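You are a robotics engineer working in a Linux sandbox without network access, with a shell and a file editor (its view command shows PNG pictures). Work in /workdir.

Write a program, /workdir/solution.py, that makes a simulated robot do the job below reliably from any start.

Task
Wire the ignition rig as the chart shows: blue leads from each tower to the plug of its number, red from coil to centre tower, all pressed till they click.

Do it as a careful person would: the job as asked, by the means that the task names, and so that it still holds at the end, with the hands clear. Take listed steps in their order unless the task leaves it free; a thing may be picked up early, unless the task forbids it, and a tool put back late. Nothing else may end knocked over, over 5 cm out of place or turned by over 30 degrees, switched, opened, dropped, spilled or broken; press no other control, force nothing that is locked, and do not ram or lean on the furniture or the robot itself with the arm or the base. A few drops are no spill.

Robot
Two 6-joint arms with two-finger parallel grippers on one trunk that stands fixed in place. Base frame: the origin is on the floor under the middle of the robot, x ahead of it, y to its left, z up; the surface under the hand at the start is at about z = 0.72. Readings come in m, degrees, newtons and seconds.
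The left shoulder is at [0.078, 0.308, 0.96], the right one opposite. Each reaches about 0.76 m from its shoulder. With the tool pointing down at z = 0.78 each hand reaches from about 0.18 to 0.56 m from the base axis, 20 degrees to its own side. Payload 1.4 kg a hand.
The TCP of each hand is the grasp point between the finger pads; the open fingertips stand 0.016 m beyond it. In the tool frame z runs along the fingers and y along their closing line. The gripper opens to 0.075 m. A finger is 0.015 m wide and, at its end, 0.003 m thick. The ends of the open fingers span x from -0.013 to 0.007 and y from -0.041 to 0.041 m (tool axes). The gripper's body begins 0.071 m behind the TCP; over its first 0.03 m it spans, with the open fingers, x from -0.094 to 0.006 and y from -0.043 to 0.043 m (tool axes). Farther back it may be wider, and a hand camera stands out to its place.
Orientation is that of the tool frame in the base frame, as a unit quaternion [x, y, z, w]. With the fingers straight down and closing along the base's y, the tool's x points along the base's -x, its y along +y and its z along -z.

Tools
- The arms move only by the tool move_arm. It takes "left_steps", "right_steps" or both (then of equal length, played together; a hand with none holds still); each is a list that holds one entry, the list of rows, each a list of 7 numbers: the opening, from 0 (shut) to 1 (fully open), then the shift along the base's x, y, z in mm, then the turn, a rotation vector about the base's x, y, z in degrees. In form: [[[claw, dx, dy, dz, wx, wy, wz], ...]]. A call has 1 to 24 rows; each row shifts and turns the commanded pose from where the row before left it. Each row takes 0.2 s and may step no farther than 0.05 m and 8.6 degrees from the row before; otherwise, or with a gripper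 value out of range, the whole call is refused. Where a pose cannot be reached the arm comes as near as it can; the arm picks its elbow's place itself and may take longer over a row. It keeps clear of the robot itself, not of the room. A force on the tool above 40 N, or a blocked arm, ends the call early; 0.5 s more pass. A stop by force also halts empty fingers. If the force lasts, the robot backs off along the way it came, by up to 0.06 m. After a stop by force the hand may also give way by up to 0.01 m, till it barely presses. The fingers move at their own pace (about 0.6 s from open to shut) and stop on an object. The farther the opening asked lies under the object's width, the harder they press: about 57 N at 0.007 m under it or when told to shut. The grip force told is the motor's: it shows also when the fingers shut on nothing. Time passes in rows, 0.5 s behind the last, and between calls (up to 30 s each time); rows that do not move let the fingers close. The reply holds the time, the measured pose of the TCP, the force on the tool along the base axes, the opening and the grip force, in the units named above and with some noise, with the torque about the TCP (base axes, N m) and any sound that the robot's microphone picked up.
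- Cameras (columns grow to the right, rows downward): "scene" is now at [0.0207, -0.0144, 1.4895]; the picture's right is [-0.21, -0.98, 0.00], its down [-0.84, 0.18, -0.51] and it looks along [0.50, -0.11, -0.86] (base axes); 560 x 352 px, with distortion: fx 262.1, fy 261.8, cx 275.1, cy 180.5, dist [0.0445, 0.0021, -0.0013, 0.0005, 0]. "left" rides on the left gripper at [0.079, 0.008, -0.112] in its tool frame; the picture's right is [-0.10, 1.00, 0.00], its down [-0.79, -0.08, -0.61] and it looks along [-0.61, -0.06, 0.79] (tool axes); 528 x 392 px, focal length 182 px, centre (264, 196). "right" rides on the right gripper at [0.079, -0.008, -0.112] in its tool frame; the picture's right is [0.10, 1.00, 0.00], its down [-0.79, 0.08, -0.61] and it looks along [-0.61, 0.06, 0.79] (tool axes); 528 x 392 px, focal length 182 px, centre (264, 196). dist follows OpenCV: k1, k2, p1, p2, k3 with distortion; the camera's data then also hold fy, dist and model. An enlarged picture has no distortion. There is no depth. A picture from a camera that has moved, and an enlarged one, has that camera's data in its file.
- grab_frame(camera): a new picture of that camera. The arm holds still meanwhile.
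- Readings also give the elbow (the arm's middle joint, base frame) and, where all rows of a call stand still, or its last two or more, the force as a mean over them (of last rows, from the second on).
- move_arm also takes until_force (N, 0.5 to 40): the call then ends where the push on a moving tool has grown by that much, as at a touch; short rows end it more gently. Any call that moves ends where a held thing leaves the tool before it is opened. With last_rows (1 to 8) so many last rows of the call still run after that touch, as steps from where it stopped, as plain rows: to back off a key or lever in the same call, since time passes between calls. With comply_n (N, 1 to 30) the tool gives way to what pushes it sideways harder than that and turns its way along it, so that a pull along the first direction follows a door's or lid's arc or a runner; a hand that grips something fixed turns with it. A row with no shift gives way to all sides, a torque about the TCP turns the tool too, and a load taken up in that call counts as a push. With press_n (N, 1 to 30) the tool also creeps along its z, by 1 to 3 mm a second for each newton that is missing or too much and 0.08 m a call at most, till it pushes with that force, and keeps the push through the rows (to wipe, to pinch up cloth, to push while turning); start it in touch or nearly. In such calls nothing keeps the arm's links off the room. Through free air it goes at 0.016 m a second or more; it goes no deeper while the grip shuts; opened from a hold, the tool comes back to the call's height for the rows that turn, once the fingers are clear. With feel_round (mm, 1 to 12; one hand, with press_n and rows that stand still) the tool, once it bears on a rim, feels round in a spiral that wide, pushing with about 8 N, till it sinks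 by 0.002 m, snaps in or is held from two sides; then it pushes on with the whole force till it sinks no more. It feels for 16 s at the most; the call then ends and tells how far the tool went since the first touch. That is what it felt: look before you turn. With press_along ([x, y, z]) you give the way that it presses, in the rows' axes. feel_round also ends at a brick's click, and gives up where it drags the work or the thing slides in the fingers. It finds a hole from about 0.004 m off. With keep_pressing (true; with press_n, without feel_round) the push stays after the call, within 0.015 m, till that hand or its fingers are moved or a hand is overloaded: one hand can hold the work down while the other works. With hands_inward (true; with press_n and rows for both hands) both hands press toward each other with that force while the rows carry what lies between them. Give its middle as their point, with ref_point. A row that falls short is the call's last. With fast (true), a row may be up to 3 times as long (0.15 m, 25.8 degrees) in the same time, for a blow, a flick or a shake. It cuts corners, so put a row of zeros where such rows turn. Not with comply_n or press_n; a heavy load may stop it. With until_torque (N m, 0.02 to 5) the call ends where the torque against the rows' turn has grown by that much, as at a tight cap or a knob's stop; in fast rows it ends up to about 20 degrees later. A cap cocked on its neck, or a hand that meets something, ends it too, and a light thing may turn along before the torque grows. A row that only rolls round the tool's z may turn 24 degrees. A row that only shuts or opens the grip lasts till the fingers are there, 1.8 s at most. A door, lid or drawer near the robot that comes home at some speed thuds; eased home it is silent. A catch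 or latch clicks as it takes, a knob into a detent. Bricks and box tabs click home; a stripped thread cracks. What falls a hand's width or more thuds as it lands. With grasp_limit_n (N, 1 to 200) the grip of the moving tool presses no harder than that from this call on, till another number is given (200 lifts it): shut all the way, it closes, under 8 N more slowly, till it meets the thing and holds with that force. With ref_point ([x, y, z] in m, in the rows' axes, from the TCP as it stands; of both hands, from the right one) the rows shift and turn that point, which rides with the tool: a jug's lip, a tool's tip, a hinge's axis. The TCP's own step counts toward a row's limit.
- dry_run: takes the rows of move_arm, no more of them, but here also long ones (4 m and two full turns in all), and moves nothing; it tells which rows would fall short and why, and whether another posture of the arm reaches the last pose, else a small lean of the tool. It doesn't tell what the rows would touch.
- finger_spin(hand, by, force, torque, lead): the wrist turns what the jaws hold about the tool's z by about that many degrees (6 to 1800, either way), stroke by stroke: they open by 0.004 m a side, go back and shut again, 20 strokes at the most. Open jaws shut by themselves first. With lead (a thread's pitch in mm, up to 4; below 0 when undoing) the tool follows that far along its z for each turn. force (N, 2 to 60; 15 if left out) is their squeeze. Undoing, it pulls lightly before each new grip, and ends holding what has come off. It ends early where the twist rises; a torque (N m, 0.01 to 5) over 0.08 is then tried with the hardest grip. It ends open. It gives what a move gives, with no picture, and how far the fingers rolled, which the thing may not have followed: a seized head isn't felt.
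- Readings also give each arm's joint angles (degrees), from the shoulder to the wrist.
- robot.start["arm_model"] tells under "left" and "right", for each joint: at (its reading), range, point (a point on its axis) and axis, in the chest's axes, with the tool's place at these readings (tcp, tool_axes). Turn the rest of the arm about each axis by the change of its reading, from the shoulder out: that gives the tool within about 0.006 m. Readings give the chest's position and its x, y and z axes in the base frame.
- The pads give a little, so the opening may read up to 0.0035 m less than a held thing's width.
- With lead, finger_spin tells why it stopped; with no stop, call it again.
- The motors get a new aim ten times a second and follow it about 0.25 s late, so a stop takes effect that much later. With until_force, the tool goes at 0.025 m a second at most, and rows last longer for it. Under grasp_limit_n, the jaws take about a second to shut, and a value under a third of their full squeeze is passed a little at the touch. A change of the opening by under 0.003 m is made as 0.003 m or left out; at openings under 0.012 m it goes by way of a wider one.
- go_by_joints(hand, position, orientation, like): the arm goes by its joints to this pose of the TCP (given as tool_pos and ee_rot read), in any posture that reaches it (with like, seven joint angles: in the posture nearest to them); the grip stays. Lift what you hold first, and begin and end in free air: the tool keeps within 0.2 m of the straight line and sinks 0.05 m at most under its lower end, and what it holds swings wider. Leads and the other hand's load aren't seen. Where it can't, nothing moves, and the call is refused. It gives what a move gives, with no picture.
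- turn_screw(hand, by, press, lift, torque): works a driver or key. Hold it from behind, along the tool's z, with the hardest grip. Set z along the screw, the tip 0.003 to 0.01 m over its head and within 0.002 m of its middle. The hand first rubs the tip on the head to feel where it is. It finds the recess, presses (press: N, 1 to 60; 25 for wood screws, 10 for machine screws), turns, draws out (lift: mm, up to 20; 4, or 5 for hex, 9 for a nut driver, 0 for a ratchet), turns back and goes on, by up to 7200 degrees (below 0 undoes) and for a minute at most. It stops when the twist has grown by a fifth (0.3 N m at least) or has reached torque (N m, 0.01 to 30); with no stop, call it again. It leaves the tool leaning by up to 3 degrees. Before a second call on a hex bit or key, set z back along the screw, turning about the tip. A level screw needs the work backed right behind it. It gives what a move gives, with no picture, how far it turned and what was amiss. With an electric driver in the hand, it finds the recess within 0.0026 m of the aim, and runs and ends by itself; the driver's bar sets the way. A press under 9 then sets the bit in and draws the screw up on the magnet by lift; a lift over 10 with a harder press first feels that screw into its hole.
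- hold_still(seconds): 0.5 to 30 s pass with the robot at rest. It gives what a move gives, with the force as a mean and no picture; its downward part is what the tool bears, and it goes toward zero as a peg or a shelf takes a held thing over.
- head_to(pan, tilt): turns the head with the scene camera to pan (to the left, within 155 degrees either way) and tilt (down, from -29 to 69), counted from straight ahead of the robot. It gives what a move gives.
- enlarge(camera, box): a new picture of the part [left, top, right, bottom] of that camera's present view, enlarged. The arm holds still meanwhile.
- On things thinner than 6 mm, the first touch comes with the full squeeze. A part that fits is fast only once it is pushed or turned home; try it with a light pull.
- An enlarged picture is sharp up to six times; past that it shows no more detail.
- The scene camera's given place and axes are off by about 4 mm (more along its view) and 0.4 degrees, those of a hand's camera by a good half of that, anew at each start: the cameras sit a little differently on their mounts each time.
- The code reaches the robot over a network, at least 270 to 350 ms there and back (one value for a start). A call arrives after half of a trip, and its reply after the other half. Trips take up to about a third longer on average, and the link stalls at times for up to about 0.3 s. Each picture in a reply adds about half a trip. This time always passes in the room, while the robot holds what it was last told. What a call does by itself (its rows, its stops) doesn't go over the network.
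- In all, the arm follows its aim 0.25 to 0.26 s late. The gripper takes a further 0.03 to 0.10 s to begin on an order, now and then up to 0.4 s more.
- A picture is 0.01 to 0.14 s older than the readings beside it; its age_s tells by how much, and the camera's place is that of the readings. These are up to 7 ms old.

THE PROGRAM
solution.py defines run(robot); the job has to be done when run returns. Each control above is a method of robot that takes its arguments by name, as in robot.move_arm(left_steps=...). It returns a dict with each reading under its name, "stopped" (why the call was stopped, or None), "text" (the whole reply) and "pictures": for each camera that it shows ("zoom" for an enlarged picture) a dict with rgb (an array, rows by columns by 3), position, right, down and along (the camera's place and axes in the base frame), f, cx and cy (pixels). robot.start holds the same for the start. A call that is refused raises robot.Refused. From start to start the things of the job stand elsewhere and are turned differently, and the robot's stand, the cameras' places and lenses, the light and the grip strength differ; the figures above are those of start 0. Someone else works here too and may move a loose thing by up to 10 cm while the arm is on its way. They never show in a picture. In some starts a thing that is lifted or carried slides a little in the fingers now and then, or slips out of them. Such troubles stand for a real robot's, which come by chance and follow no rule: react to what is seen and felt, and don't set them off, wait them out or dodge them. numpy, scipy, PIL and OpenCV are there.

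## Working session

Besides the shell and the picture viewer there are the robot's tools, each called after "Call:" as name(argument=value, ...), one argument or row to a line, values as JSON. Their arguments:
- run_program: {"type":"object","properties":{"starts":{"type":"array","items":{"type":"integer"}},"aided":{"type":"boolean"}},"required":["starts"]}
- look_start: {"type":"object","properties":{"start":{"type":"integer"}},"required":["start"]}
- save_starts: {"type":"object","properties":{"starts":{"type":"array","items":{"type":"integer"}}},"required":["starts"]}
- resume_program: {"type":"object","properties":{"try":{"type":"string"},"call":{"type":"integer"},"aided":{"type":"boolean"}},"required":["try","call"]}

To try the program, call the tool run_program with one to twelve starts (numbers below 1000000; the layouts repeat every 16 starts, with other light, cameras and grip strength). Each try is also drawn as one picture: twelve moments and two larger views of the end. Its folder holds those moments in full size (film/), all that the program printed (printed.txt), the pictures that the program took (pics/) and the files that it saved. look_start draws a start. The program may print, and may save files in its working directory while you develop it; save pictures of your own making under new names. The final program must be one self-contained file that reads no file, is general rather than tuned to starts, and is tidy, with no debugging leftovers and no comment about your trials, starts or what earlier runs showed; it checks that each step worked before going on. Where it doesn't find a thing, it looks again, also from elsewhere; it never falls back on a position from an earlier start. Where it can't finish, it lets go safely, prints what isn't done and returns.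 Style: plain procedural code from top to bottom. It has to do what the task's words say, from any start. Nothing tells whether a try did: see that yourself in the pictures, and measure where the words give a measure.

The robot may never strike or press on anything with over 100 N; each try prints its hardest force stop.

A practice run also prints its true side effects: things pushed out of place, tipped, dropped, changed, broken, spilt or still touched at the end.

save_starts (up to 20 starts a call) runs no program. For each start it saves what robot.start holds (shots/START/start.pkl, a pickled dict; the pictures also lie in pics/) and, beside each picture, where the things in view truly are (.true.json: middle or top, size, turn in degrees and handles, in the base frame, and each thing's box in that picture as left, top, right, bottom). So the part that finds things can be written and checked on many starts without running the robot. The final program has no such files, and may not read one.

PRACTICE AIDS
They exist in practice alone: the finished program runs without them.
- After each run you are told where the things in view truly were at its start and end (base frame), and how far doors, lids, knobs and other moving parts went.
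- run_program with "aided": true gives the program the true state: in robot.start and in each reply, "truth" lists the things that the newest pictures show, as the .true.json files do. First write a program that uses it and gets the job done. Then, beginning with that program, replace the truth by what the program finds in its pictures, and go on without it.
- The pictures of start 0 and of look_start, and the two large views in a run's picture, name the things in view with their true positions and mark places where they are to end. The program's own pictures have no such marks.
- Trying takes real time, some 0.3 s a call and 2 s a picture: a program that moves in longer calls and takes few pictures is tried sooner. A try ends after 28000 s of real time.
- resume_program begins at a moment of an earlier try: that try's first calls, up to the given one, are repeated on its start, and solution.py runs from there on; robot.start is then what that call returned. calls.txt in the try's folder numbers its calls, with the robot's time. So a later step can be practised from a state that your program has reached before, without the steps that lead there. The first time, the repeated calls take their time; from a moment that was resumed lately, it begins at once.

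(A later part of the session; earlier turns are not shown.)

```bash
cd /workdir; cat src/p1_head.py src/p3_move.py
```

```text
"""Wire the ignition rig: six blue leads from tower to plug, the red one from coil to centre tower.

The robot first finds the rig and calibrates its arms and cameras on the rig's holes. Then, lead by lead:
  1. One hand pinches a loose cable and lifts the lead till it hangs free.
  2. The other hand takes a dangling boot by its tail, and the first hand takes the second boot likewise.
     A grip that is too awkward for the socket is changed in the air.
  3. Each hand steers its boot's pin into its socket by sight and presses till the click is heard.
  4. The rig is looked over: boots that came out are put in again, and cables are moved off the free sockets.
Lengths are in metres and angles in radians unless said otherwise.
"""
from itertools import combinations, permutations
from types import SimpleNamespace

import cv2
import numpy as np
from scipy import ndimage
from scipy.optimize import least_squares
from scipy.spatial import cKDTree
from scipy.spatial.transform import Rotation

cv2.setNumThreads(1)

# ---------------------------------------------------------------- the robot

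SIDE = {"left": 1.0, "right": -1.0}
OTHER = {"left": "right", "right": "left"}
JOINT_LOW = np.radians([-100, -88, 22, -88, 2, -118])
JOINT_HIGH = np.radians([100, 118, 170, 88, 178, 118])
TCP_FROM_WRIST = np.array([0.044, 0.0, 0.1663])
FULL_OPENING = 0.075
UP = np.array([0.0, 0.0, 1.0])
# Balls that wrap a finger: x, y (outward from its pad), z, radius.
FINGER_BALLS = np.array([
    [0.001, 0.0015, 0.0125, 0.0037], [-0.004, 0.0015, 0.0125, 0.0037],
    [0.001, 0.003, 0.004, 0.005], [-0.008, 0.003, 0.004, 0.005],
    [0.000, 0.004, -0.007, 0.007], [-0.013, 0.004, -0.007, 0.007],
    [-0.002, 0.006, -0.021, 0.009], [-0.020, 0.006, -0.021, 0.009],
    [-0.005, 0.009, -0.038, 0.012], [-0.033, 0.009, -0.038, 0.012],
    [-0.008, 0.012, -0.058, 0.015], [-0.041, 0.012, -0.058, 0.015], [-0.074, 0.012, -0.062, 0.015]])
# Balls that wrap the gripper's body, its motors, the camera and its bracket (tool frame).
HAND_BALLS = np.array(
    [[x, y, -0.085, 0.018] for x in (-0.009, -0.044, -0.079) for y in (-0.028, 0.0, 0.028)]
    + [[-0.044, 0.0, z, 0.034] for z in (-0.115, -0.145, -0.175)]
    + [[0.088, 0.0, -0.123, 0.021], [0.052, 0.0, -0.126, 0.013], [0.018, 0.0, -0.126, 0.013]])

# ---------------------------------------------------------------- the bench, in the rig's frame
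# The origin is on the floor under the cap's middle and x points at the coil.

TABLE_Z = 0.72
SOCKETS = {"centre tower": (0.0, 0.0, 0.845), "coil": (0.118, 0.0, 0.833)}
for _place, _number in enumerate((1, 4, 2, 5, 3, 6)):  # the firing order, clockwise
    _angle = np.radians(-30 - 60 * _place)
    SOCKETS["tower %d" % _number] = (0.042 * np.cos(_angle), 0.042 * np.sin(_angle), 0.825)
    SOCKETS["plug %d" % _number] = (0.075 - 0.075 * ((_number - 1) % 3), -0.12 if _number < 4 else 0.12, 0.789)
SOCKETS = {name: np.array(place) for name, place in SOCKETS.items()}
COLOURS = ("blue", "red")
# The leads whose cables stay on one side come first, and those that cross the rig last.
JOBS = [(("coil", "centre tower"), "red") if n == 0 else (("tower %d" % n, "plug %d" % n), "blue") for n in (1, 2, 5, 6, 0, 3, 4)]
RACK_HOLES = np.array([[x, y, 0.742] for x in (-0.109, 0.211)
                       for y in (0.301, 0.263, 0.225, 0.187, -0.187, -0.225, -0.263)])
LANDMARKS = np.vstack([list(SOCKETS.values()), RACK_HOLES])
TABLE = (-0.167, 0.55, -0.335, 1.3)
# Boxes (x from, x to, y from, y to, top) and upright cylinders (x, y, radius, top).
BOXES = np.array([
    TABLE + (TABLE_Z,), (-0.12, 0.152, -0.15, 0.15, 0.728),
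    (-0.112, 0.098, 0.098, 0.142, 0.762), (-0.112, 0.098, -0.142, -0.098, 0.762),
    (-0.122, -0.096, 0.171, 0.317, 0.742), (0.198, 0.224, 0.171, 0.317, 0.742),
    (-0.122, -0.096, -0.279, -0.171, 0.742), (0.198, 0.224, -0.279, -0.171, 0.742),
    (-0.092, -0.05, -0.02, 0.02, 0.765),
    (-0.12, 0.18, 0.355, 0.48, 0.725), (-0.11, 0.17, 0.37, 0.47, 0.76),
    (-0.14, 0.18, 0.5, 1.3, 0.85), (0.19, 0.55, 0.45, 1.3, 0.93), (0.27, 0.55, 0.47, 1.3, 1.1)])
CYLINDERS = np.array([(0.0, 0.0, 0.06, 0.798), (0.0, 0.0, 0.045, 0.806), (0.118, 0.0, 0.027, 0.812)]
                     + [(x, y, 0.0095, z) for x, y, z in SOCKETS.values()])
CHART_LEAN = 0.22
CHART_HEIGHT = 0.34

S = SimpleNamespace()  # all that the program knows about the present run


# ---------------------------------------------------------------- geometry

def unit(v):
    v = np.asarray(v, float)
    return v / np.maximum(np.linalg.norm(v, axis=-1, keepdims=True), 1e-12)


def norm(v):
    return np.linalg.norm(v, axis=-1)


def dot(a, b):
    return (np.asarray(a) * b).sum(-1)


def turn(axis, angle):
    """Rotation matrices about the coordinate axis 0, 1 or 2."""
    angle = np.asarray(angle, float)
    i, j = (axis + 1) % 3, (axis + 2) % 3
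    R = np.zeros(angle.shape + (3, 3))
    R[..., axis, axis] = 1
    R[..., i, i] = R[..., j, j] = np.cos(angle)
    R[..., j, i] = np.sin(angle)
    R[..., i, j] = -R[..., j, i]
    return R


def rotation(vector):
    return Rotation.from_rotvec(vector).as_matrix()


def rotvec(R):
    return Rotation.from_matrix(R).as_rotvec()


def pose(R, p):
    R, p = np.asarray(R, float), np.asarray(p, float)
    T = np.zeros(np.broadcast_shapes(R.shape[:-2], p.shape[:-1]) + (4, 4))
    T[..., :3, :3], T[..., :3, 3], T[..., 3, 3] = R, p, 1
    return T


def frame(z, x, p):
    """Pose at p with the given z axis and with its x axis as near to x as can be."""
    z = unit(z)
    x = unit(x - dot(x, z)[..., None] * z)
    x, z = np.broadcast_arrays(x, z)
    return pose(np.stack([x, np.cross(z, x), z], -1), p)


def inverse(T):
    R = np.swapaxes(T[..., :3, :3], -1, -2)
    return pose(R, -(R @ T[..., :3, 3:])[..., 0])


def carry(T, points):
    """Points given in the frame T, expressed in the frame that T is given in."""
    points = np.asarray(points, float)
    if points.ndim == 1:
        return T[..., :3, :3] @ points + T[..., :3, 3]
    return points @ np.swapaxes(T[..., :3, :3], -1, -2) + T[..., None, :3, 3]


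def shifted(T, shift):
    return pose(T[..., :3, :3], T[..., :3, 3] + shift)


def nudge(six):
    return pose(rotation(six[3:]), six[:3])


def heading(angle):
    return np.stack([np.cos(angle), np.sin(angle), np.zeros_like(angle)], -1)


def arm_chain(hand, q):
    """Tool pose, and the places of shoulder, elbow, wrist and wrist motor, for joint angles q."""
    s = SIDE[hand]
    R = turn(2, -s * q[..., 0])
    shoulder = np.array([0.06, 0.3 * s, 0.96]) + R @ [0.02, 0, 0]
    R = R @ turn(1, q[..., 1])
    elbow = shoulder + R @ [0, 0, 0.264]
    R = R @ turn(1, q[..., 2] - np.pi / 2)
    wrist = elbow + R @ [0.245, 0, 0.06]
    R = R @ turn(1, q[..., 3])
    centre = wrist + R @ [0.074, 0, 0]
    motor = centre + R @ [0, 0, 0.05]
    R = R @ turn(2, s * (q[..., 4] - np.pi / 2)) @ turn(0, -s * q[..., 5]) @ turn(1, np.pi / 2)
    return pose(R, centre + R @ TCP_FROM_WRIST), shoulder, elbow, wrist, motor


def forward(hand, q):
    return arm_chain(hand, q)[0]


def gravity_load(hand, q):
    """Rough torques (N m) that the arm's own weight puts on its joints."""
    T, _, elbow, wrist, motor = arm_chain(hand, q[..., None, :] + 1e-4 * np.eye(7, 6))
    energy = 9.8 * (1.25 * elbow + 0.7 * wrist + 0.35 * motor + carry(T, [-0.024, 0, -0.12]))[..., 2]
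    return (energy[..., 6:] - energy[..., :6]) / 1e-4


def joints_for(hand, T):
    """Joint angles that put the tool at T; NaN where it is out of reach."""
    s = SIDE[hand]
    R = T[..., :3, :3]
    w = T[..., :3, 3] - R @ TCP_FROM_WRIST - [0.06, 0.3 * s, 0.96]
    bearing = np.arctan2(w[..., 1], w[..., 0])
    M = turn(2, -bearing) @ R @ turn(1, -np.pi / 2)
    yaw = np.arcsin(np.clip(M[..., 1, 0], -1, 1))
    pitch = np.arctan2(-M[..., 2, 0], M[..., 0, 0])
    roll = np.arctan2(-M[..., 1, 2], M[..., 1, 1])
    out = np.hypot(w[..., 0], w[..., 1]) - 0.02 - 0.074 * np.cos(pitch)
    up = w[..., 2] + 0.074 * np.sin(pitch)
    upper, fore = 0.264, np.hypot(0.245, 0.06)
    c = (out ** 2 + up ** 2 - upper ** 2 - fore ** 2) / (2 * upper * fore)
    bend = np.arccos(np.where(np.abs(c) <= 1, c, np.nan))
    q2 = np.arctan2(out, up) - np.arctan2(fore * np.sin(bend), upper + fore * np.cos(bend))
    q3 = bend + np.arctan2(0.06, 0.245)
    return np.stack([-s * bearing, q2, q3, pitch - q2 - q3 + np.pi / 2, np.pi / 2 + s * yaw, -s * roll], -1)


def joint_room(hand, q):
    """How far the true joint angles q are from an end stop, from turning over backward or from folding the camera onto the forearm."""
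    read = q - S.calibration[OFFSETS[hand]]
    slope = read[..., 1] + read[..., 2]
    ahead = 0.264 * np.sin(read[..., 1]) + 0.245 * np.sin(slope) - 0.06 * np.cos(slope) + 0.074 * np.sin(slope + read[..., 3])
    unfolded = np.arccos(np.cos(q[..., 4]) * np.sin(q[..., 5])) - 0.34
    return np.nan_to_num(np.min([np.minimum(read - JOINT_LOW, JOINT_HIGH - read).min(-1), 4 * (ahead - 0.06), unfolded], 0), nan=-9.0)


# ---------------------------------------------------------------- clearances

def hand_balls(opening):
    finger = FINGER_BALLS + [0, opening / 2, 0, 0]
    return np.vstack([finger, finger * [1, -1, 1, 1], HAND_BALLS])


def arm_balls(hand, q, opening):
    """Centres and radii of balls that wrap hand and arm; the fingers come first."""
    T, shoulder, elbow, wrist, motor = arm_chain(hand, q)
    balls = hand_balls(opening)
    links = [motor, wrist] + [elbow + t * (wrist - elbow) for t in (0.75, 0.5, 0.25, 0.0)]
    links += [shoulder + t * (elbow - shoulder) for t in (0.7, 0.4)]
    centres = np.concatenate([carry(T, balls[:, :3]), np.stack(links, -2)], -2)
    return centres, np.r_[balls[:, 3], 0.042, 0.048, 0.045, 0.045, 0.05, 0.06, 0.05, 0.05]


def body_balls(hand, q):
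    """The balls of an arm without those of its fingers."""
    centres, radii = arm_balls(hand, q, 0.0)
    return centres[..., 2 * len(FINGER_BALLS):, :], radii[2 * len(FINGER_BALLS):]


def box_distance(dx, dy, dz):
    outside = np.sqrt(np.maximum(dx, 0) ** 2 + np.maximum(dy, 0) ** 2 + np.maximum(dz, 0) ** 2)
    return outside + np.minimum(np.maximum(np.maximum(dx, dy), dz), 0)


def bench_distance(points):
    """Signed distance from base-frame points to the bench and all that stands on it."""
    x, y, z = np.moveaxis(to_rig(points).astype(np.float32), -1, 0)
    d = np.full(x.shape, 1.0, np.float32)
    for x0, x1, y0, y1, top in BOXES.astype(np.float32):
        d = np.minimum(d, box_distance(np.maximum(x0 - x, x - x1), np.maximum(y0 - y, y - y1), z - top))
    near = (np.abs(x - 0.02) < 0.22) & (np.abs(y) < 0.22) & (z < 0.96)
    xn, yn, zn = x[near][:, None], y[near][:, None], z[near][:, None]
    posts = np.vstack([CYLINDERS] + [np.r_[SOCKETS[name][:2], 0.009, SOCKETS[name][2] + 0.025] for name in S.plugged])
    radial = np.hypot(xn - posts[:, 0], yn - posts[:, 1]) - posts[:, 2]
    d[near] = np.minimum(d[near], box_distance(radial, -1.0, zn - posts[:, 3]).min(-1))
    cx, cy, yaw, half = S.chart
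    ahead = (x - cx) * np.cos(yaw) + (y - cy) * np.sin(yaw)
    aside = (y - cy) * np.cos(yaw) - (x - cx) * np.sin(yaw)
    front = (z - TABLE_Z) * np.sin(CHART_LEAN) - ahead * np.cos(CHART_LEAN)
    return np.minimum(d, box_distance(front, np.abs(aside) - half, z - TABLE_Z - CHART_HEIGHT))


def trunk_distance(points):
    """Signed distance to the plate that carries the arms and to the camera's mast."""
    x, y, z = np.moveaxis(points, -1, 0)
    plate = box_distance(np.abs(x - 0.035) - 0.12, np.abs(y) - 0.41, np.abs(z - 0.86) - 0.04)
    return np.minimum(plate, np.hypot(x + 0.03, y) - 0.08)


def room_gaps(hand, q, opening):
    """Gap between each ball of the arm and the fixed things."""
    centres, radii = arm_balls(hand, q, opening)
    d = np.minimum(bench_distance(centres), trunk_distance(centres)) - radii
    d[..., -2:] = np.maximum(d[..., -2:], 0.05)
    own = norm(centres[..., :-8, None, :] - centres[..., None, -2:, :]).min(-1) - radii[:-8] - 0.045
    d[..., :-8] = np.minimum(d[..., :-8], own)
    return d


def arms_gap(hand, q, opening, other_q, other_opening, leeway=0.0):
    """Smallest gap between the two arms, both where they are and where the robot reads them to be.

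    Where the fingers are meant to meet, their tips count as thinner by the leeway.
    """
    gaps = []
    for part in (0, 1):
        a, ra = arm_balls(hand, q - part * S.calibration[OFFSETS[hand]], opening)
        b, rb = arm_balls(OTHER[hand], other_q - part * S.calibration[OFFSETS[OTHER[hand]]], other_opening)
        for radii in (ra, rb):
            radii[:2 * len(FINGER_BALLS)] -= leeway * (1 + 2 * part) * np.tile(1 + FINGER_BALLS[:, 2] / 0.08, 2)
        square = dot(a, a)[..., :, None] + dot(b, b)[..., None, :] - 2 * a @ np.swapaxes(b, -1, -2)
        gaps.append((np.sqrt(np.maximum(square, 0)) - ra[:, None] - rb).min((-1, -2)))
    return np.minimum(*gaps)


def sight_gap(eye, target, centres, radii):
    """By how much the balls miss the line of sight from eye to target."""
    eye, span = np.asarray(eye)[..., None, :], (np.asarray(target) - eye)[..., None, :]
    t = np.clip(dot(centres - eye, span) / dot(span, span), 0, 1)
    return (norm(centres - eye - t[..., None] * span) - radii).min(-1)


# ---------------------------------------------------------------- moving

USUAL_REST = np.radians([-40.0, -20.0, 100.0, 60.0, 90.0, 0.0])


def take_readings(reply):
    S.last = reply
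    S.read = {hand: pose(Rotation.from_quat(reply[hand + "_ee_rot"]).as_matrix(), reply[hand + "_tool_pos"]) for hand in SIDE}


def call(name, **arguments):
    reply = getattr(S.robot, name)(**arguments)
    if "time_s" in reply:
        take_readings(reply)
    S.clicks += "snap" in str(reply.get("heard"))
    S.pops += "pop" in str(reply.get("heard"))
    return reply


def read_pose(hand):
    return S.read[hand]


def joints(hand):
    """The true joint angles of an arm."""
    q = read_joints(hand, read_pose(hand))
    return q + joint_error(hand, gravity_load(hand, q), S.calibration)


def tool(hand):
    """The true pose of a hand's tool."""
    return forward(hand, joints(hand))


def opening(hand):
    return S.last[hand + "_opening"]


def as_read(hand, q):
    """The tool's pose as the robot reads it at the true joint angles q."""
    return forward(hand, q - joint_error(hand, gravity_load(hand, q - S.calibration[OFFSETS[hand]]), S.calibration))


def reachable(hand, poses):
    """True poses as the robot reads them, up to the first that is out of reach."""
    path = as_read(hand, joints_for(hand, poses))
    return path[np.cumsum(np.isnan(path).any((1, 2))) == 0]


def play(paths, origin=None, **options):
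    """Send each hand through its list of poses (as read), one to a row. Gives the reason for a stop, or None.

    The rows start from the measured pose, or from origin where the robot is known to aim elsewhere.
    """
    length = max(len(path) for path in paths.values())
    steps = {}
    for hand, path in paths.items():
        poses = np.array([read_pose(hand) if origin is None else origin] + list(path) + [path[-1]] * (length - len(path)))
        shifts = np.diff(poses[:, :3, 3], axis=0) * 1000
        turns = np.degrees(rotvec(poses[1:, :3, :3] @ np.swapaxes(poses[:-1, :3, :3], -1, -2)))
        claw = np.full((length, 1), np.clip(S.claw[hand] / FULL_OPENING, 0, 1))
        steps[hand + "_steps"] = np.hstack([claw, shifts, turns])
    parts = 1 + np.max([np.maximum(norm(rows[:, 1:4]) / 45, norm(rows[:, 4:]) / 8) for rows in steps.values()], 0).astype(int)
    for key, rows in steps.items():
        steps[key] = np.repeat(np.c_[rows[:, 0], rows[:, 1:] / parts[:, None]], parts, 0).round(4).tolist()
    for first in range(0, parts.sum(), 24):
        reply = call("move_arm", **{key: [rows[first:first + 24]] for key, rows in steps.items()}, **options)
        if reply["stopped"]:
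            return reply["stopped"]
    return None


def stay(hand, rows=1, **options):
    return play({hand: [read_pose(hand)] * rows}, **options)


def wait(seconds):
    call("hold_still", seconds=max(0.5, seconds))


def set_grip(hand, width, **options):
    S.claw[hand] = width
    stay(hand, **options)


def eased(count):
    """Fractions of a way for so many rows, slow at both ends."""
    t = np.arange(1, count + 1) / count
    return 0.4 * t + 0.6 * t * t * (3 - 2 * t)


def between(A, B, fractions):
    """Poses on the straight way from A to B."""
    t = np.asarray(fractions)[:, None]
    return pose(rotation(t * rotvec(B[:3, :3] @ A[:3, :3].T)) @ A[:3, :3], A[:3, 3] + t * (B[:3, 3] - A[:3, 3]))


def glide(goals, speed=0.1, **options):
    """Move the tools in straight lines to true poses."""
    ways = {hand: (read_pose(hand), as_read(hand, joints_for(hand, T))) for hand, T in goals.items()}
    if any(np.isnan(B).any() for _, B in ways.values()):
        return "out of reach"
    count = max(max(norm(B[:3, 3] - A[:3, 3]) / (0.2 * speed), norm(rotvec(B[:3, :3] @ A[:3, :3].T)) / min(0.1, 1.2 * speed))
                for A, B in ways.values())
    return play({hand: between(A, B, eased(int(count) + 1)) for hand, (A, B) in ways.items()}, **options)


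def settle(hand, T, point=np.zeros(3), tolerance=0.001, tries=4):
    """Correct the aim until a point of the tool has come to rest where the true pose T has it."""
    goal = as_read(hand, joints_for(hand, T))
    if np.isnan(goal).any():
        return False
    for attempt in range(tries + 1):
        now = read_pose(hand)
        shift, twist = carry(goal, point) - carry(now, point), rotvec(goal[:3, :3] @ now[:3, :3].T)
        if norm(shift) < tolerance and norm(twist) < 0.035:
            return True
        if attempt == tries or norm(shift) > 0.03 or norm(twist) > 0.25:
            return False
        R = rotation(0.5 * twist) @ now[:3, :3]
        if play({hand: [pose(R, carry(now, point) + 0.7 * shift - R @ point)]}):
            return False


def reach_for(hand, q, places, point=np.zeros(3)):
    """The joint angles q with shoulder and elbow changed so that a point of the tool comes to the places."""
    q = q.copy()
    for _ in range(4):
        p = carry(forward(hand, q[:, None] + 1e-4 * np.eye(4, 6) * [1, 1, 1, 0, 0, 0]), point)
        J = (p[:, :3] - p[:, 3:]) / 1e-4
        q[:, :3] += np.linalg.solve(J @ np.swapaxes(J, 1, 2) + 1e-4 * np.eye(3), J @ (places - p[:, 3])[..., None])[..., 0]
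    return q


def way_points(way, step, straight):
    """Configurations of both arms (rows of 2 x 6 angles) on a way through the given ones."""
    pieces = [np.linspace(a, b, int(np.abs(b - a).max() / step) + 2) for a, b in zip(way, way[1:])]
    for piece in pieces if straight else []:
        for k, hand in enumerate(SIDE):
            piece[:, k] = reach_for(hand, piece[:, k], np.linspace(*forward(hand, piece[[0, -1], k])[:, :3, 3], len(piece)))
    return np.concatenate([pieces[0][:1]] + [piece[1:] for piece in pieces])


def strand_gap(hand, q, width):
    """Gap between an arm and the cables that are already plugged."""
    if not len(S.strands):
        return np.ones(q.shape[:-1])
    centres, radii = arm_balls(hand, q, width)
    return (cKDTree(S.strands).query(centres, distance_upper_bound=0.12)[0].clip(max=1) - radii).min(-1)


def way_lack(way, moving, extra):
    """How much room a way of both arms lacks, beyond what its two ends lack."""
    q = way_points(way, 0.07, extra is not None)
    width = {hand: max(opening(hand), S.claw[hand]) for hand in SIDE}
    gaps = [2.2 * (arms_gap("left", q[:, 0], width["left"], q[:, 1], width["right"]) - 0.03)]
    for k, hand in enumerate(SIDE):
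        if hand in moving:
            gaps.append(room_gaps(hand, q[:, k], width[hand]).min(-1) - 0.035)
            gaps.append(strand_gap(hand, q[:, k], width[hand]) - 0.02)
            gaps.append(0.4 * np.minimum(joint_room(hand, q[:, k]), q[:, k, 2] - 0.3) - 0.012)
    if extra:
        gaps += list(extra(dict(zip(SIDE, (q[:, 0], q[:, 1])))))
    gaps, gone = np.array(gaps), np.r_[0, np.cumsum(np.abs(np.diff(q, axis=0)).max((1, 2)))]
    allowed = np.minimum(0, np.minimum(gaps[:, :1] + 0.05 * gone, gaps[:, -1:] + 0.05 * (gone[-1] - gone)))
    lack = np.maximum(allowed - gaps - 0.004, 0)
    return lack.max() + lack.sum(0).mean()


def find_way(start, end, moving, extra):
    """The least lack of room on a way from start to end, and the configurations of both arms on that way."""
    free = np.array([[hand in moving] for hand in SIDE])
    best = trial = (way_lack([start, end], moving, extra), [start, end])
    for attempt in range(600):
        if best[0] <= 0.00002 * max(attempt - 50, 0):
            break
        phase = attempt % 150
        if phase < 35 or len(trial[1]) == 2:
            spread = 0.1 + 0.014 * min(phase, 35)
            vias = [start + (t + S.random.normal(0, spread / 3, (2, 1))) * (end - start) - [0, spread, spread / 2, 0, 0, 0]
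                    + S.random.normal(0, spread, (2, 6)) for t in ((0.5,) if attempt < 14 else (0.25, 0.75))]
        else:
            vias = [q + S.random.normal(0, S.random.uniform(0.05, 0.35), (2, 6)) * (S.random.random((2, 6)) < 0.4) for q in trial[1][1:-1]]
        way = [start] + [np.where(free, np.clip(q, JOINT_LOW + 0.1, JOINT_HIGH - 0.1), start) for q in vias] + [end]
        lack = way_lack(way, moving, extra)
        if lack < trial[0] or phase == 0:
            trial = (lack, way)
        best = min(best, trial, key=lambda found: found[0])
    for _ in range(25 * (len(best[1]) > 2)):  # shorten the detour
        way = np.array(best[1])
        way[1:-1] += S.random.uniform(0, 0.3, (1, 2, 6)) * (np.linspace(start, end, len(way)) - way)[1:-1]
        best = min((way_lack(way, moving, extra), way), best, key=lambda found: found[0])
    say('   way', attempt, round(best[0], 3)) if attempt > 60 else 0
    return best


def travel(goals, speed=0.2, extra=None, most_lack=0.02, **options):
    """Move to true joint angles on a way that keeps clear of things, and back again if something bars it.

    With a load, extra(q) gives its gaps, and the TCPs go in straight pieces.
    """
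    start = np.array([joints(hand) for hand in SIDE])
    end = np.array([goals.get(hand, start[k]) for k, hand in enumerate(SIDE)])
    before, after = (arms_gap("left", left, S.claw["left"], right, S.claw["right"]) for left, right in (start, end))
    lack, way = find_way(start, end, goals, extra) if after >= min(before, 0.003) else (np.inf, None)
    say('   goal refused', before, after) if way is None else 0
    if lack > most_lack:
        S.trail = (np.array([start, start]), list(goals))
        return False
    S.trail = (way_points(way, 0.005, extra is not None), list(goals))
    if run_along(*S.trail, min(speed, 0.07) if lack > 0.004 else speed, **options):
        return all(norm(joints(hand) - q) < 0.3 for hand, q in goals.items())
    S.stops += 1
    retrace()
    return False


def run_along(q, hands, speed, **options):
    """Move the hands through densely spaced configurations. Gives whether they got to the end."""
    poses = {hand: as_read(hand, q[:, k]) for k, hand in enumerate(SIDE) if hand in hands}
    cost = np.max([np.maximum(norm(np.diff(T[:, :3, 3], axis=0)) / (0.2 * min(speed, 0.17)),
                              norm(rotvec(T[1:, :3, :3] @ np.swapaxes(T[:-1, :3, :3], -1, -2))) / min(0.1, 0.8 * speed))
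                   for T in poses.values()], 0)
    cost = np.r_[0, np.cumsum(cost)]
    rows = np.minimum(np.searchsorted(cost, eased(int(cost[-1]) + 2) * cost[-1] - 1e-9), len(q) - 1)
    return not play({hand: T[rows] for hand, T in poses.items()}, **options)


def retrace():
    """Go back along the last way, which frees whatever was caught on it."""
    q, hands = S.trail
    reached = norm(q - [joints(hand) for hand in SIDE]).sum(1).argmin()
    say('retrace', reached, len(q))
    return run_along(q[max(reached, 1)::-1], hands, 0.1)


def draw_to(hand, goal, speed, **options):
    """Bring a hand to about a place, as straight as the arm allows."""
    now = joints(hand)
    q = now + S.random.normal(0, 0.4, (300, 6)) * [0, 0, 0, 1, 0.5, 0.5] - (goal - tool(hand)[:3, 3])[2] * np.array([0, 1.2, 0.3, 0, 0, 0])
    q = reach_for(hand, q, goal + S.random.normal(0, 0.025, (300, 3)))
    cost = (10 * norm(forward(hand, q)[:, :3, 3] - goal) + 0.3 * norm(q - now)
            + 20 * np.maximum(0.15 - np.minimum(joint_room(hand, q), q[:, 2] - 0.35), 0)
            + 50 * np.maximum(0.04 - room_gaps(hand, q, 0.0).min(-1), 0))
    return travel({hand: q[cost.argmin()]}, speed, lambda q: (), **options)


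def choose_rests():
    """For each arm a high posture that leaves the scene camera a free view of the bench."""
    bench = carry(rig_pose(), [[x, y, 0.73] for x in (-0.14, 0.05, 0.3) for y in np.arange(-0.33, 0.4, 0.06)])
    for hand in SIDE:
        q = np.clip(USUAL_REST + S.random.normal(0, 0.3, (400, 6)) * [1.3, 0.6, 1, 1, 0.5, 0], JOINT_LOW + 0.15, JOINT_HIGH - 0.15)
        q = q[(room_gaps(hand, q, FULL_OPENING).min(-1) > 0.045) & (q[:, 1] > -0.65)]
        centres, radii = arm_balls(hand, q, FULL_OPENING)
        gap = sight_gap(camera_now("scene")[:3, 3], bench, centres[:, None], radii).min(-1)
        S.rest[hand] = q[(np.minimum(gap, 0.02) - 0.02 * norm(q - USUAL_REST)).argmax()]


def rest(*hands):
    """Bring hands to their rests; one that finds no way there first rises as far as it can."""
    for hand in hands:
        for most_lack in (0.012, 0.02, 0.03):
            if norm(joints(hand) - S.rest[hand]) < 0.1 or travel({hand: S.rest[hand]}, most_lack=most_lack):
                break
            say('no rest', hand, most_lack)
            draw_to(hand, tool(hand)[:3, 3] + 0.12 * UP, 0.07)


def begin(robot):
    S.robot = robot
    take_readings(robot.start)
    S.random = np.random.default_rng(0)
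    S.calibration = np.zeros(len(CALIBRATION_SPREAD))
    S.calibration[0] = 0.5
    S.covariance = np.diag(CALIBRATION_SPREAD ** 2)
    S.claw = {hand: FULL_OPENING for hand in SIDE}
    S.rest = {hand: USUAL_REST for hand in SIDE}
    S.hand_view = make_view("left", robot.start["pictures"]["left"])
    S.chart = (0.23, 0.0, 0.0, 0.3)
    S.plugged = {}
    S.held = {}
    S.plans = {}
    S.clicks = S.pops = S.stops = S.tangles = 0
    S.missed, S.unclicked = [], []
    S.strands = S.loose = S.seen_before = S.in_the_way = np.zeros((0, 3))
```

```bash
cd /workdir; cat src/p9_seat.py src/p9_tail.py
```

```text
# ---------------------------------------------------------------- pressing the boots in

PIN_LENGTH = PIN_TIP[2] - BARREL_BASE
HOVER = 0.022
PUSHES = (6, 11, 15, 19, 22, 25, 28, 31, 34, 36)  # newtons


def winding(T, toward):
    """By what angle a cable from the fingers toward a point misses the hand's body and the boot that they hold."""
    way = unit(((toward - T[..., :3, 3])[..., None, :] @ T[..., :3, :3])[..., 0, :])
    angles = np.radians(np.arange(50, 226, 12))
    return np.arccos((way[..., :1] * np.sin(angles) + way[..., 2:] * np.cos(angles)).max(-1).clip(-1, 1))


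def cable_gaps(tools, boots):
    """What the cable between two boots has to spare: in its length, and in keeping off the tools that hold them."""
    ends = [carry(B, TAIL_END - [0.03, 0, 0]) for B in boots]
    gaps = [CABLE_LENGTH - 0.1 - norm(ends[0] - ends[1])]
    for T, end in zip(tools, ends[::-1]):
        gaps.append(0.04 * (winding(T, end) - 0.7))
        gaps.append(0.5 * (sight_gap(*ends, carry(T, HAND_BALLS[:, :3]), HAND_BALLS[:, 3]) - 0.015 - 0.3 * gaps[0]))
    return gaps


def carrying(plan):
    """The gaps that the held boots and their cable need on a way."""
    def gaps(q):
        tools = [forward(hand, q[hand]) for hand in S.held]
        boots = [T @ held for T, held in zip(tools, S.held.values())]
        return ([bench_distance(carry(B, PIN_TIP)) - 0.025 for B in boots]
                + cable_gaps(tools, boots + [S.plugged[name] for name in plan.names if name in S.plugged]))
    return gaps


def strained():
    """Whether the cable pulls hard on the hands that hold its boots."""
    forces = [np.array(S.last[hand + "_force"]) for hand in S.held]
    return norm(forces[0] - forces[1]) > 30 and norm(forces).min() > 12 if len(forces) == 2 else any(norm(force) > 26 for force in forces)


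def over_socket(hand, name, angle, height):
    """The tool's pose that has the pin's tip at a height over a socket."""
    return shifted(seated(name, angle), (PIN_LENGTH + height) * UP) @ inverse(S.held[hand])


def waiting_posture(hand, own, busy):
    """Where a hand can wait with its boot while the other works at the pose busy: cost and joint angles."""
    other, count = OTHER[hand], 6000
    shifts = S.random.normal(size=(count, 3)) * [0.08, 0.08, 0.05] + [0, 0.05 * SIDE[hand], 0.07]
    turns = S.random.normal(0, 0.45, (count, 3))
    T = pose(rotation(turns) @ own[:3, :3], own[:3, 3] + shifts)
    q, low = joints_for(hand, T), shifted(busy, -HOVER * UP)
    spare, *clear = cable_gaps([T, low], [T @ S.held[hand], low @ S.held[other]])
    cost = (2 * norm(shifts) + 0.4 * norm(turns) + 60 * np.maximum(0.025 - spare, 0) + 12 * np.maximum(spare - 0.05, 0)
            + 60 * np.maximum(0.012 - np.array(clear), 0).sum(0)
            + 20 * np.maximum(0.12 - np.minimum(joint_room(hand, q), np.nan_to_num(q[:, 2]) - 0.35), 0)
            + 60 * np.maximum(0.05 - bench_distance(carry(T @ S.held[hand], PIN_TIP)), 0))
    index = np.argsort(cost)[:900]
    index = index[cost[index] < 20]
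    if not len(index):
        return np.inf, np.full(6, np.nan)
    q, cost = q[index], cost[index]
    gaps = [room_gaps(hand, q, 0.01).min(1), strand_gap(hand, q, 0.01) + 0.015]
    for way in (busy, shifted(busy, -(HOVER + PIN_LENGTH) * UP), backed(shifted(busy, -HOVER * UP), 0.04)):
        posture = joints_for(other, way)
        if not np.isnan(posture).any():
            gaps.append(arms_gap(hand, q, 0.01, posture, RELEASE_OPENING))
    gap = np.min(gaps, 0)
    cost = cost + 80 * np.maximum(0.04 - gap, 0) + 99 * (gap < 0.01)
    return cost.min(), q[cost.argmin()]


def bear(hand, point, aim, upright, forces):
    """Aim the soft joints so that a point of the tool exerts the forces, one to a row. Gives the new aim."""
    q = joints_for(hand, pose(upright, carry(read_pose(hand), point) - upright @ point))
    goals = forward(hand, q + np.asarray(forces) @ yielding(hand, q, point).T)
    if np.isnan(goals).any():
        return aim
    rows = 1 + int(norm(rotvec(goals[0, :3, :3] @ aim[:3, :3].T)) / 0.05)
    stopped = play({hand: list(between(aim, goals[0], np.arange(1, rows + 1) / rows)) + list(goals[1:])}, aim)
    return read_pose(hand) if stopped else goals[-1]


def pushing(force, rocking=0.0):
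    """The forces of a push straight down; a sideways force that goes round once frees a pin that sticks."""
    return np.vstack([np.zeros(3), rocking * heading(np.linspace(0, 2 * np.pi, 7 if rocking else 0)), np.zeros((2, 3))]) - force * UP


def push_to_click(hand, point, aim, forces, limit):
    """Push harder step by step, till the click or till the force read passes the limit, and ease off. Gives whether it came."""
    clicks, start, upright = S.clicks, carry(read_pose(hand), point), read_pose(hand)[:3, :3]
    for force in forces:
        aim = bear(hand, point, aim, upright, pushing(force, 2.0 * (force > 12)))
        gone = carry(read_pose(hand), point) - start
        say('   push', force, (gone * 1000).round(1), F(hand).round())
        if S.clicks > clicks or S.last["stopped"] or norm(S.last[hand + "_force"]) > limit or norm(gone[:2]) > 0.006 + 0.0004 * force:
            break
    bear(hand, point, aim, upright, pushing(0))
    return S.clicks > clicks


def pull_out(hand, name):
    """Draw the held boot up and clear of a socket, pulling harder while it sticks. Gives whether it came."""
    aim, tip, force = read_pose(hand), carry(S.held[hand], PIN_TIP), 0
    upright, height, stops = aim[:3, :3], (carry(tool(hand), tip) - socket_place(name))[2], 0
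    for _ in range(20):
        before, pops = height, S.pops
        aim = bear(hand, tip, aim, upright, pushing(-force))
        height = (carry(tool(hand), tip) - socket_place(name))[2]
        say('   pull', force, round(1000 * height, 1), F(hand).round(), opening(hand))
        stops += bool(S.last["stopped"])
        if height > 0.0008 * force - 0.003 or not holds_boot(hand) or stops == 2:
            break
        force = 5 if S.pops > pops or height > before + 0.012 else min(force + 4, 38)
    bear(hand, tip, aim, upright, pushing(0))
    return holds_boot(hand) and height > -0.003 and not glide({hand: shifted(tool(hand), 0.03 * UP)}, 0.05)


def inched(hand, point, shifts):
    """Poses (as read) that shift a point of the tool by shoulder and elbow alone, as the soft wrist sticks in small moves."""
    now = read_pose(hand)
    q = np.tile(read_joints(hand, now), (len(shifts), 1))
    return forward(hand, reach_for(hand, q, carry(now, point) + shifts, point))


def inch(hand, point, shift):
    return play({hand: inched(hand, point, np.outer(eased(1 + int(norm(shift) / 0.005)), shift))})


def pin_view(hand, hole):
    return look(hand, np.vstack([hole, carry(tool(hand) @ S.held[hand], np.array([PIN_TIP, TAIL_END, BOOT_TOP]))]), 0.017)


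def sight_pin(hand, colour, hole, reach):
    """Find the held boot's pin anew, and a socket's hole in the same picture. Gives the hole, or None."""
    view = pin_view(hand, hole)
    shift, share = centre_pin(view, colour, tool(hand) @ S.held[hand])
    B = shifted(tool(hand) @ S.held[hand], shift * (share > 0.55))
    S.held[hand] = inverse(tool(hand)) @ B
    found, score = find_hole(view, hole, reach, [B])
    keep('pin', view, B, found)
    say('   pin', ((carry(B, PIN_TIP) - found) * 1000).round(1), 'read', ((carry(B, PIN_TIP) - hole) * 1000).round(1), round(score, 2), round(share, 2))
    return found if score > 0.3 else None


def pin_miss(view, B, hole):
    """By how much a pin that was set down missed the hole (None if it went in behind the near rim), and the hole in this picture."""
    found, score = find_hole(view, hole, 0.007, [B])
    tip, centre = carry(B, PIN_TIP), found if score > 0.3 else hole
    sight = unit(tip - view.T[:3, 3])
    miss, ahead = tip - centre - sight * (tip - centre)[2] / sight[2], unit(sight * [1, 1, 0])
    beyond, aside = -dot(miss, ahead), norm(np.cross(miss, ahead))
    rim = centre - 0.0041 * ahead + np.outer([-0.0006, 0, 0.0006], np.cross(UP, ahead))
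    on_rim = sample(colours(view)["yellow"], project(view, rim)).mean() > 0.5
    hidden = sample(colours(view)["yellow"], project(view, tip + 0.0007 * unit(B[:3, 2] - sight * dot(sight, B[:3, 2])))) < 0.5
    lined_up = beyond - max(aside, 0.0005) > (0.0015 if hidden else 0.0025) and aside < 0.002
    sunk = (tip - hole)[2] < -0.0075 and hidden and (lined_up or (score < 0.3 and aside < 0.004))
    keep('pin', view, B, found)
    say('   land u %.1f v %.1f z %.1f' % (1000 * dot(miss, ahead), 1000 * np.cross(ahead, miss)[2], 1000 * (tip - centre)[2]), round(score, 2), 'brass %.1f' % (not hidden), ((tip - hole) * 1000).round(1), 'rim' * int(on_rim), 'cover %.0f' % (100 * cable_over(view, centre, 0.0078, [B])))
    return None if norm((tip - hole)[:2]) < 0.0065 and (sunk or (lined_up and not on_rim)) else miss, centre


def enter(hand, name, plan):
    """Steer the held pin over a socket and set it down, till it goes in. Gives the hole's place and the arm's aim, or None."""
    hole, seen, landings = socket_place(name), False, 0
    bias = 0.001 * unit((camera_now(hand)[:3, 3] - hole) * [1, 1, 0])
    for step in range(20):
        found = sight_pin(hand, plan.colour, hole, 0.006 if seen else 0.012)
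        if found is not None:
            hole, seen = found, True
        if landings == 6 or (step >= 2 and not seen) or not holds_boot(hand):
            plan.barred += not seen
            break
        tip = carry(S.held[hand], PIN_TIP)
        way = hole + bias - carry(tool(hand), tip)
        if seen and way[2] > -0.012 and norm(way[:2]) < 0.0035:
            path = inched(hand, tip, np.vstack([way * [1, 1, 0.3], way * [1, 1, 0.7], way, way - 0.003 * UP]))
            if play({hand: path}):
                break
            upright = path[-1][:3, :3]
            aim = bear(hand, tip, path[-1], upright, np.vstack([np.outer([-2, -4], UP), pushing(min(7 + 1.5 * landings, 11), 1.5)]))
            view, B = pin_view(hand, hole), tool(hand) @ S.held[hand]
            miss, centre = pin_miss(view, B, hole)
            covered = cable_over(view, centre, 0.0078, [B], 0.004 if miss is None else 1.0) > 0.045 * 1.5 ** plan.covered
            if miss is None and not covered:
                return hole, aim
            bear(hand, tip, aim, upright, pushing(0))
            if covered:
                say('COVERED')
                plan.covered += 1
                plan.barred += 1
                break
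            bias, landings = bias - 0.45 * miss / max(norm(miss) / 0.0045, 1), landings + 1
            way = np.maximum(hole - carry(tool(hand), tip), 0) * UP + 0.002 * UP
        if inch(hand, tip, way + 0.007 * UP):
            break
    return None


def shut_empty(hand):
    """Shut the fingers on nothing, drawing farther back as long as they catch something. They stay open otherwise."""
    for _ in range(2):
        if opening(hand) > 0.002:
            set_grip(hand, 0.0)
        if opening(hand) < 0.002:
            return True
        say('   caught', opening(hand))
        let_go(hand, TAKE_OPENING, 0.03)
    return False


def pressing_pose(hand, name, B):
    """The best way to set a corner of the shut fingertips on a boot's top: its cost, the tool's pose and the corner."""
    leans, tilts = (a.ravel() for a in np.meshgrid(np.radians([-30, -15, 0, 15, 30]), np.radians([12, 20, 30])))
    R = seated(name, HEADINGS)[:, None, :3, :3] @ turn(0, leans) @ turn(1, -tilts)
    corners = np.broadcast_to(np.c_[0 * leans + 0.004, 0.0025 * np.sign(leans), 0 * leans + 0.016], R.shape[:-1])
    T = pose(R, carry(B, BOOT_TOP) - dot(R, corners[..., None, :]))
    q = np.nan_to_num(joints_for(hand, T))
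    gap = arms_gap(hand, q, 0.0, joints(OTHER[hand]), opening(OTHER[hand]))
    cost = (pressing_costs(hand, T, corners, 0.0) + 5 * leans ** 2 + 0.5 * norm(q - joints(hand)) + 80 * np.maximum(0.035 - gap, 0)
            + S.random.uniform(0, 0.3, gap.shape))
    return cost.min(), T.reshape(-1, 4, 4)[cost.argmin()], corners.reshape(-1, 3)[cost.argmin()]


def press_home(hand, name, colour, B):
    """Press a boot that stands in its socket home with the shut fingertips.

    Gives whether it clicked, or None where the boot is not there.
    """
    cost, T, corner = pressing_pose(hand, name, B)
    say('press', name, round(cost, 1))
    shut_empty(hand)
    if cost > 50 or not travel({hand: joints_for(hand, shifted(T, 0.035 * UP))}, 0.1) or not shut_empty(hand):
        return False
    glide({hand: shifted(T, 0.015 * UP)}, 0.05)
    clicked = False
    for step in range(8):
        views = boot_views(hand, B, 0.016)
        spread = np.array([0.002 if step else 0.004] * 2 + [0.002, 0.06, 0.06, 0.15])
        found, shares, _ = fit_boot(views, colour, B, spread, spread)
        keep('hand', views, found)
        if shares.max() < 0.25 and max(find_hole(view, socket_place(name), 0.007)[1] for view in views) > 0.45:
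            say('   top gone', shares.round(2))
            clicked = None
            break
        if shares[0] > 0.17:
            sight = found[:3, 3] - views[0].T[:3, 3]
            B = shifted(found, sight * (B[2, 3] - found[2, 3]) / sight[2])
        way = carry(B, BOOT_TOP) - carry(tool(hand), corner)
        say('   top', shares.round(2), (-way * 1000).round(1))
        if way[2] > -0.009 and norm(way[:2]) < 0.002 + 0.0004 * step:
            path = inched(hand, corner, np.outer(eased(4), way - 0.004 * UP))
            clicked = not play({hand: path}) and push_to_click(hand, corner, path[-1], PUSHES, 37)
            break
        if inch(hand, corner, way + max(-way[2] - 0.008, 0.005) * UP):
            break
    glide({hand: shifted(T, 0.035 * UP)}, 0.06)
    return clicked


def insert(hand, name, angle, plan):
    """Put the held boot's pin into a socket and press till it clicks. Gives whether the boot is left there."""
    for _ in range(2):
        T, clicks = over_socket(hand, name, angle, HOVER), S.clicks
        if glide({hand: T}, 0.05) or not holds_boot(hand) or strained():
            return False
        settle(hand, T, carry(S.held[hand], PIN_TIP), 0.005, 2)
        say('   hover', np.degrees(rotvec(tool(hand)[:3, :3] @ T[:3, :3].T)).round(1), F(hand).round(), 'q3 %.0f' % np.degrees(joints(hand)[2]))
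        hole, aim = enter(hand, name, plan) or (None, None)
        say('ENTER', aim is not None)
        if aim is not None:
            tip = carry(S.held[hand], PIN_TIP)
            can_press = pressing_pose(hand, name, seated(name, angle))[0] < 50
            clicked = push_to_click(hand, tip, aim, PUSHES[1:5 if can_press else None], 28 if can_press else 36) or S.clicks > clicks
            offset = carry(tool(hand), tip) - hole
            say('   eased', clicked, (offset * 1000).round(1), F(hand).round())
            if clicked or (offset[2] < -0.0065 and norm(offset[:2]) < 0.0075):
                let_go(hand, RELEASE_OPENING, 0.06)
                B = shifted(seated(name, angle), max(PIN_LENGTH + offset[2], 0.003) * UP)
                for _ in range(3):
                    if clicked is False:
                        clicked = press_home(hand, name, plan.colour, B)
                plan.barred += clicked is False
                if clicked is False and not draw_out([hand], name, shifted(seated(name, angle), 0.003 * UP)):
                    S.unclicked.append(name)
                    return True
                return bool(clicked)
        if not pull_out(hand, name) or not measure_grip(hand, plan.colour, 0.0012) or aim is None:
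            break
    return False


def approach(plan, best):
    """Bring one held boot over its socket; the other hand, if it holds one too, waits nearby. Gives the hand and whether it got there."""
    hover = {hand: over_socket(hand, best.sockets[hand], best.angles[hand], HOVER) for hand in S.held}
    first = {hand: 0.4 * hand_costs(plan, hand)[0, best.index[0], way] for hand, way in zip(SIDE, best.index[1:])}
    for hand in best.anew:
        hover[hand] = shifted(seated(best.sockets[hand], best.angles[hand]), 0.07 * UP) @ GRIPS[grip_costs(plan, hand).argmin()]
    stops = S.stops
    for most_lack in (0.005, 0.007, 0.012, 0.02) if len(S.held) == 2 else (0.02,):
        hand, goals = next(iter(S.held)), {}
        if len(S.held) == 2:
            waits = {hand: waiting_posture(hand, hover[hand], hover[OTHER[hand]]) for hand in SIDE}
            hand = max(SIDE, key=lambda hand: (hand not in best.anew, waits[hand][0] + first[hand]))
            goals[OTHER[hand]] = waits[OTHER[hand]][1]
            first[hand] -= 2
            say('waits', {h: round(w[0], 1) for h, w in waits.items()})
        goals[hand] = joints_for(hand, shifted(hover[hand], 0.015 * UP))
        arrived = travel(goals, 0.12, carrying(plan), most_lack)
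        if arrived or S.stops > stops:
            break
    return hand, arrived


def seat_boot(plan):
    """Press in one of the held boots, or let go of one where both are held too awkwardly."""
    best = best_seating(plan)
    share, angles = best.sockets, best.angles
    if len(best.anew) == 2:
        say('both anew')
        give_up(S.random.choice(best.anew))
        return
    hand, arrived = approach(plan, best)
    name, covered = share[hand], plan.covered
    say('seat', hand, name, {h: np.degrees(t).round() for h, t in angles.items()}, 'cost %.1f' % best.cost, np.degrees(rotvec(S.held[hand][:3, :3].T)).round())
    if arrived and not strained() and holds_boot(hand) and measure_grip(hand, plan.colour, 0.0012):
        cost = heading_costs(plan)
        if cost[best.index] > cost.min() + 2 or hand in best_seating(plan).anew:
            return
        if insert(hand, name, angles[hand], plan):
            S.plugged[name], plan.regrips, plan.covered, plan.barred = seated(name, angles[hand]), 0, 0, 0
            rest(hand)
            return
    say('seat failed', arrived, strained(), [F(h).round() for h in S.held])
    apart = off_heading(angles[hand])
    plan.failed[name] += 1 + 4 * (apart < 0.9) if plan.covered > covered else 3 + 5 * (apart < 0.4)
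    if hand not in S.held:
        rest(hand)
    elif strained() and (not retrace() or strained()):
        give_up(hand)


# ---------------------------------------------------------------- turning or drawing out a boot that is in its socket

SWIVELS = np.radians([-80, -60, -40, 40, 60, 80])
COVERING = 0.0115


def arc_costs(costs, start, change):
    """For each grip, the highest of the costs on the way from a heading of the tail through a change of it."""
    return costs[:, off_heading(start + change / 2) < abs(change) / 2 + 0.09].max(1)


def go_to_tail(hands, name, B, change):
    """Bring one of the hands near the tail of a boot that is in a socket. Gives that hand and its grip, or None."""
    costs = {}
    for hand in hands:
        costs[hand] = arc_costs(seating_costs(hand, name, GRIPS), tail_heading(B), change) + S.random.uniform(0, 0.7, len(GRIPS))
        for distance in (0.0, 0.04) if OTHER[hand] in S.held else ():
            q = np.nan_to_num(joints_for(hand, backed(B @ GRIPS, distance)))
            costs[hand] += 80 * np.maximum(0.035 - arms_gap(hand, q, RELEASE_OPENING, joints(OTHER[hand]), 0.01), 0)
    hand = min(hands, key=lambda hand: costs[hand].min())
    grip, S.claw[hand] = GRIPS[costs[hand].argmin()], RELEASE_OPENING
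    if OTHER[hand] not in S.held:
        rest(OTHER[hand])
    return (hand, grip) if costs[hand].min() < 50 and travel({hand: joints_for(hand, backed(B @ grip, 0.04))}) else None


def take_tail(hands, name, B, change=0.0):
    """Grip a boot that is in a socket by its tail, which may have swung round. Gives the hand that holds it, or None."""
    colour = colour_at(name)
    for attempt in range(3):
        hand, grip = go_to_tail(hands, name, B, change) or (None, None)
        if hand is None:
            continue
        views = boot_views(hand, B, 0.025)
        seen = likely_boots(views, colour, B @ pose(turn(2, HEADINGS), np.zeros(3)), 1)[0]
        swung, B = norm(rotvec(seen[:3, :3] @ B[:3, :3].T)), seen
        keep('hand', views, B); say('   swung %.0f' % np.degrees(swung))
        if swung > 0.4 and attempt < 2:
            continue
        for distance in (0.025, 0.012, 0.0):
            spread = np.array([0.003, 0.003, 0.002, 0.02, 0.02, 0.15])
            B = fit_boot(boot_views(hand, B, 0.018), colour, B, spread, spread)[0]
            glide({hand: backed(B @ grip, distance)}, 0.04)
            settle(hand, backed(B @ grip, distance), tolerance=0.0015)
        set_grip(hand, 0.0)
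        say('closed', opening(hand))
        if holds_boot(hand):
            S.held[hand] = inverse(tool(hand)) @ B
            return hand
        let_go(hand, RELEASE_OPENING)
    return None


def draw_out(hands, name, B):
    """Take a boot out of a socket. Gives whether it came."""
    for _ in range(2):
        hand, pops = take_tail(hands, name, B), S.pops
        if hand and pull_out(hand, name):
            S.pops = max(pops, S.pops - 1)
            measure_grip(hand, colour_at(name), 0.002)
            return True
        if hand:
            let_go(hand, RELEASE_OPENING)
    return False


def unplug(name):
    """Take a seated boot out again."""
    B = S.plugged.pop(name)
    if not draw_out(list(SIDE), name, B):
        S.plugged[name] = B


def passing(line, place):
    """How narrowly a cable passes over a place; where it lies lower or much higher, it counts as farther off."""
    apart = denser(line) - place
    height = apart[:, 2]
    return (norm(apart[:, :2]) + np.maximum(np.maximum(0.15 * height, -2 * height), height - 0.025)).min()


def choose_swivel(lines, covered):
    """Which boot to turn, and by what angle, so that its cable comes off the covered sockets. Gives None where none will do."""
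    free = [socket_place(name) for name in SOCKETS if name not in S.plugged]
    best = (1.5, None)
    for name, line in lines.items():
        if min(passing(line, socket_place(other)) for other in covered) > COVERING:
            continue
        B, arm = S.plugged.pop(name), line - socket_place(name)
        tail = tail_costs(name)
        costs = np.vstack([seating_costs(hand, name, GRIPS) for hand in SIDE]) + tail - tail[off_heading(tail_heading(B)).argmin()]
        S.plugged[name] = B
        along = np.maximum(1 - STEP * np.arange(len(line))[:, None] / CABLE_LENGTH, 0) ** 2
        nearness = [sum(np.exp(-(passing(line + along * (arm @ turn(2, -change) - arm), place) / 0.02) ** 2) for place in free)
                    for change in np.r_[0, SWIVELS]]
        for change, near in zip(SWIVELS, nearness[1:]):
            cost = (4 * (near - nearness[0]) + 0.2 * arc_costs(costs, tail_heading(B), change).min() + 0.3 * abs(change)
                    + S.random.uniform(0, 0.5))
            say('   swivel?', name, np.degrees(change).round(), 'near %.2f -> %.2f cost %.1f' % (nearness[0], near, cost))
            best = min(best, (cost, (name, change)), key=lambda option: option[0])
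    return best[1]


def swivel(name, change):
    """Turn a seated boot in its socket."""
    B = S.plugged.pop(name)
    hand = take_tail(list(SIDE), name, B, change)
    if hand:
        now = tool(hand) @ S.held[hand]
        turns = turn(2, change * eased(int(abs(change) / 0.05)))
        path = reachable(hand, pose(turns @ now[:3, :3], now[:3, 3] - 0.001 * UP) @ inverse(S.held[hand]))
        if len(path):
            play({hand: path}, until_torque=0.8)
        B = seated(name, tail_heading(tool(hand) @ S.held[hand]))
        say('SWIVEL', name, hand, np.degrees([tail_heading(now), change, tail_heading(B)]).round(), F(hand).round(), S.last[hand + '_torque'], opening(hand))
        let_go(hand, RELEASE_OPENING)
    S.plugged[name] = B


def drag_aside(views, name):
    """Pinch the cable that lies over a socket and draw it off to one side. Gives whether that could be done."""
    place = socket_place(name)

    def near(points):
        return (norm(points[..., :2] - place[:2]) < 0.06) & (np.abs(points[..., 2] - place[2]) < 0.04)

    found = [(colour, line) for colour in {colour_at(plugged) for plugged in S.plugged} for line in trace_cables(views, colour, near)]
    colour, line = min(found, key=lambda cable: passing(cable[1], place), default=(None, None))
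    say('drag', name, [(c[0], len(l), round(passing(l, place), 3)) for c, l in found])
    if line is None or passing(line, place) > 1.3 * COVERING:
        return False
    apart = norm(line - place)
    cost, hand, T = best_pinch(line, [other for _, other in found if other is not line], 60 * apart + 99 * (apart > 0.055))
    keep('drag', views, found, T)
    if cost > 50:
        return False
    k = np.clip(apart.argmin(), 2, len(line) - 3)
    across = unit(np.cross(line[k + 2] - line[k - 2], UP))
    aside = np.outer([-0.055, -0.045, -0.035, -0.025, 0.025, 0.035, 0.045, 0.055], across)
    shifts = (aside[:, None] + np.outer([-0.015, -0.005, 0.005, 0.015], UP)).reshape(-1, 3)
    moved = line + shifts[:, None] * np.exp(-(norm(line - T[:3, 3]) / 0.07) ** 2)[:, None]
    free = np.array([socket_place(other) for other in SOCKETS if other not in S.plugged])
    q, awkward = posture_costs(hand, shifted(T, shifts))
    costs = (awkward + 600 * np.maximum(0.004 - room_gaps(hand, q, PICK_OPENING).min(1), 0) + 30 * shifts[:, 2]
             + 3 * np.exp(-(norm(moved[:, :, None, :2] - free[:, :2]).min(1) / 0.025) ** 2).sum(1)
             + S.random.uniform(0, 1.0) * np.sign(shifts @ across) * S.random.choice([-1, 1]))
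    shift = shifts[costs.argmin()]
    say('   drag', hand, 'cost %.1f %.1f' % (cost, costs.min()), ((T[:3, 3] - place) * 1000).round(), (shift * 1000).round())
    if not pinch_cable(SimpleNamespace(hand=hand, pose=T, colour=colour, lift=0.01, cables=np.vstack([l for c, l in found if c == colour]))):
        return False
    T = tool(hand)
    if not glide({hand: shifted(T, shift * [1, 1, 0] + max(shift[2] - 0.005, 0) * UP)}, 0.04, until_force=18):
        glide({hand: shifted(T, shift - 0.01 * UP)}, 0.04, until_force=15)
    say('   dragged', ((tool(hand) - T)[:3, 3] * 1000).round(), opening(hand))
    let_go(hand, PICK_OPENING)
    return True
```

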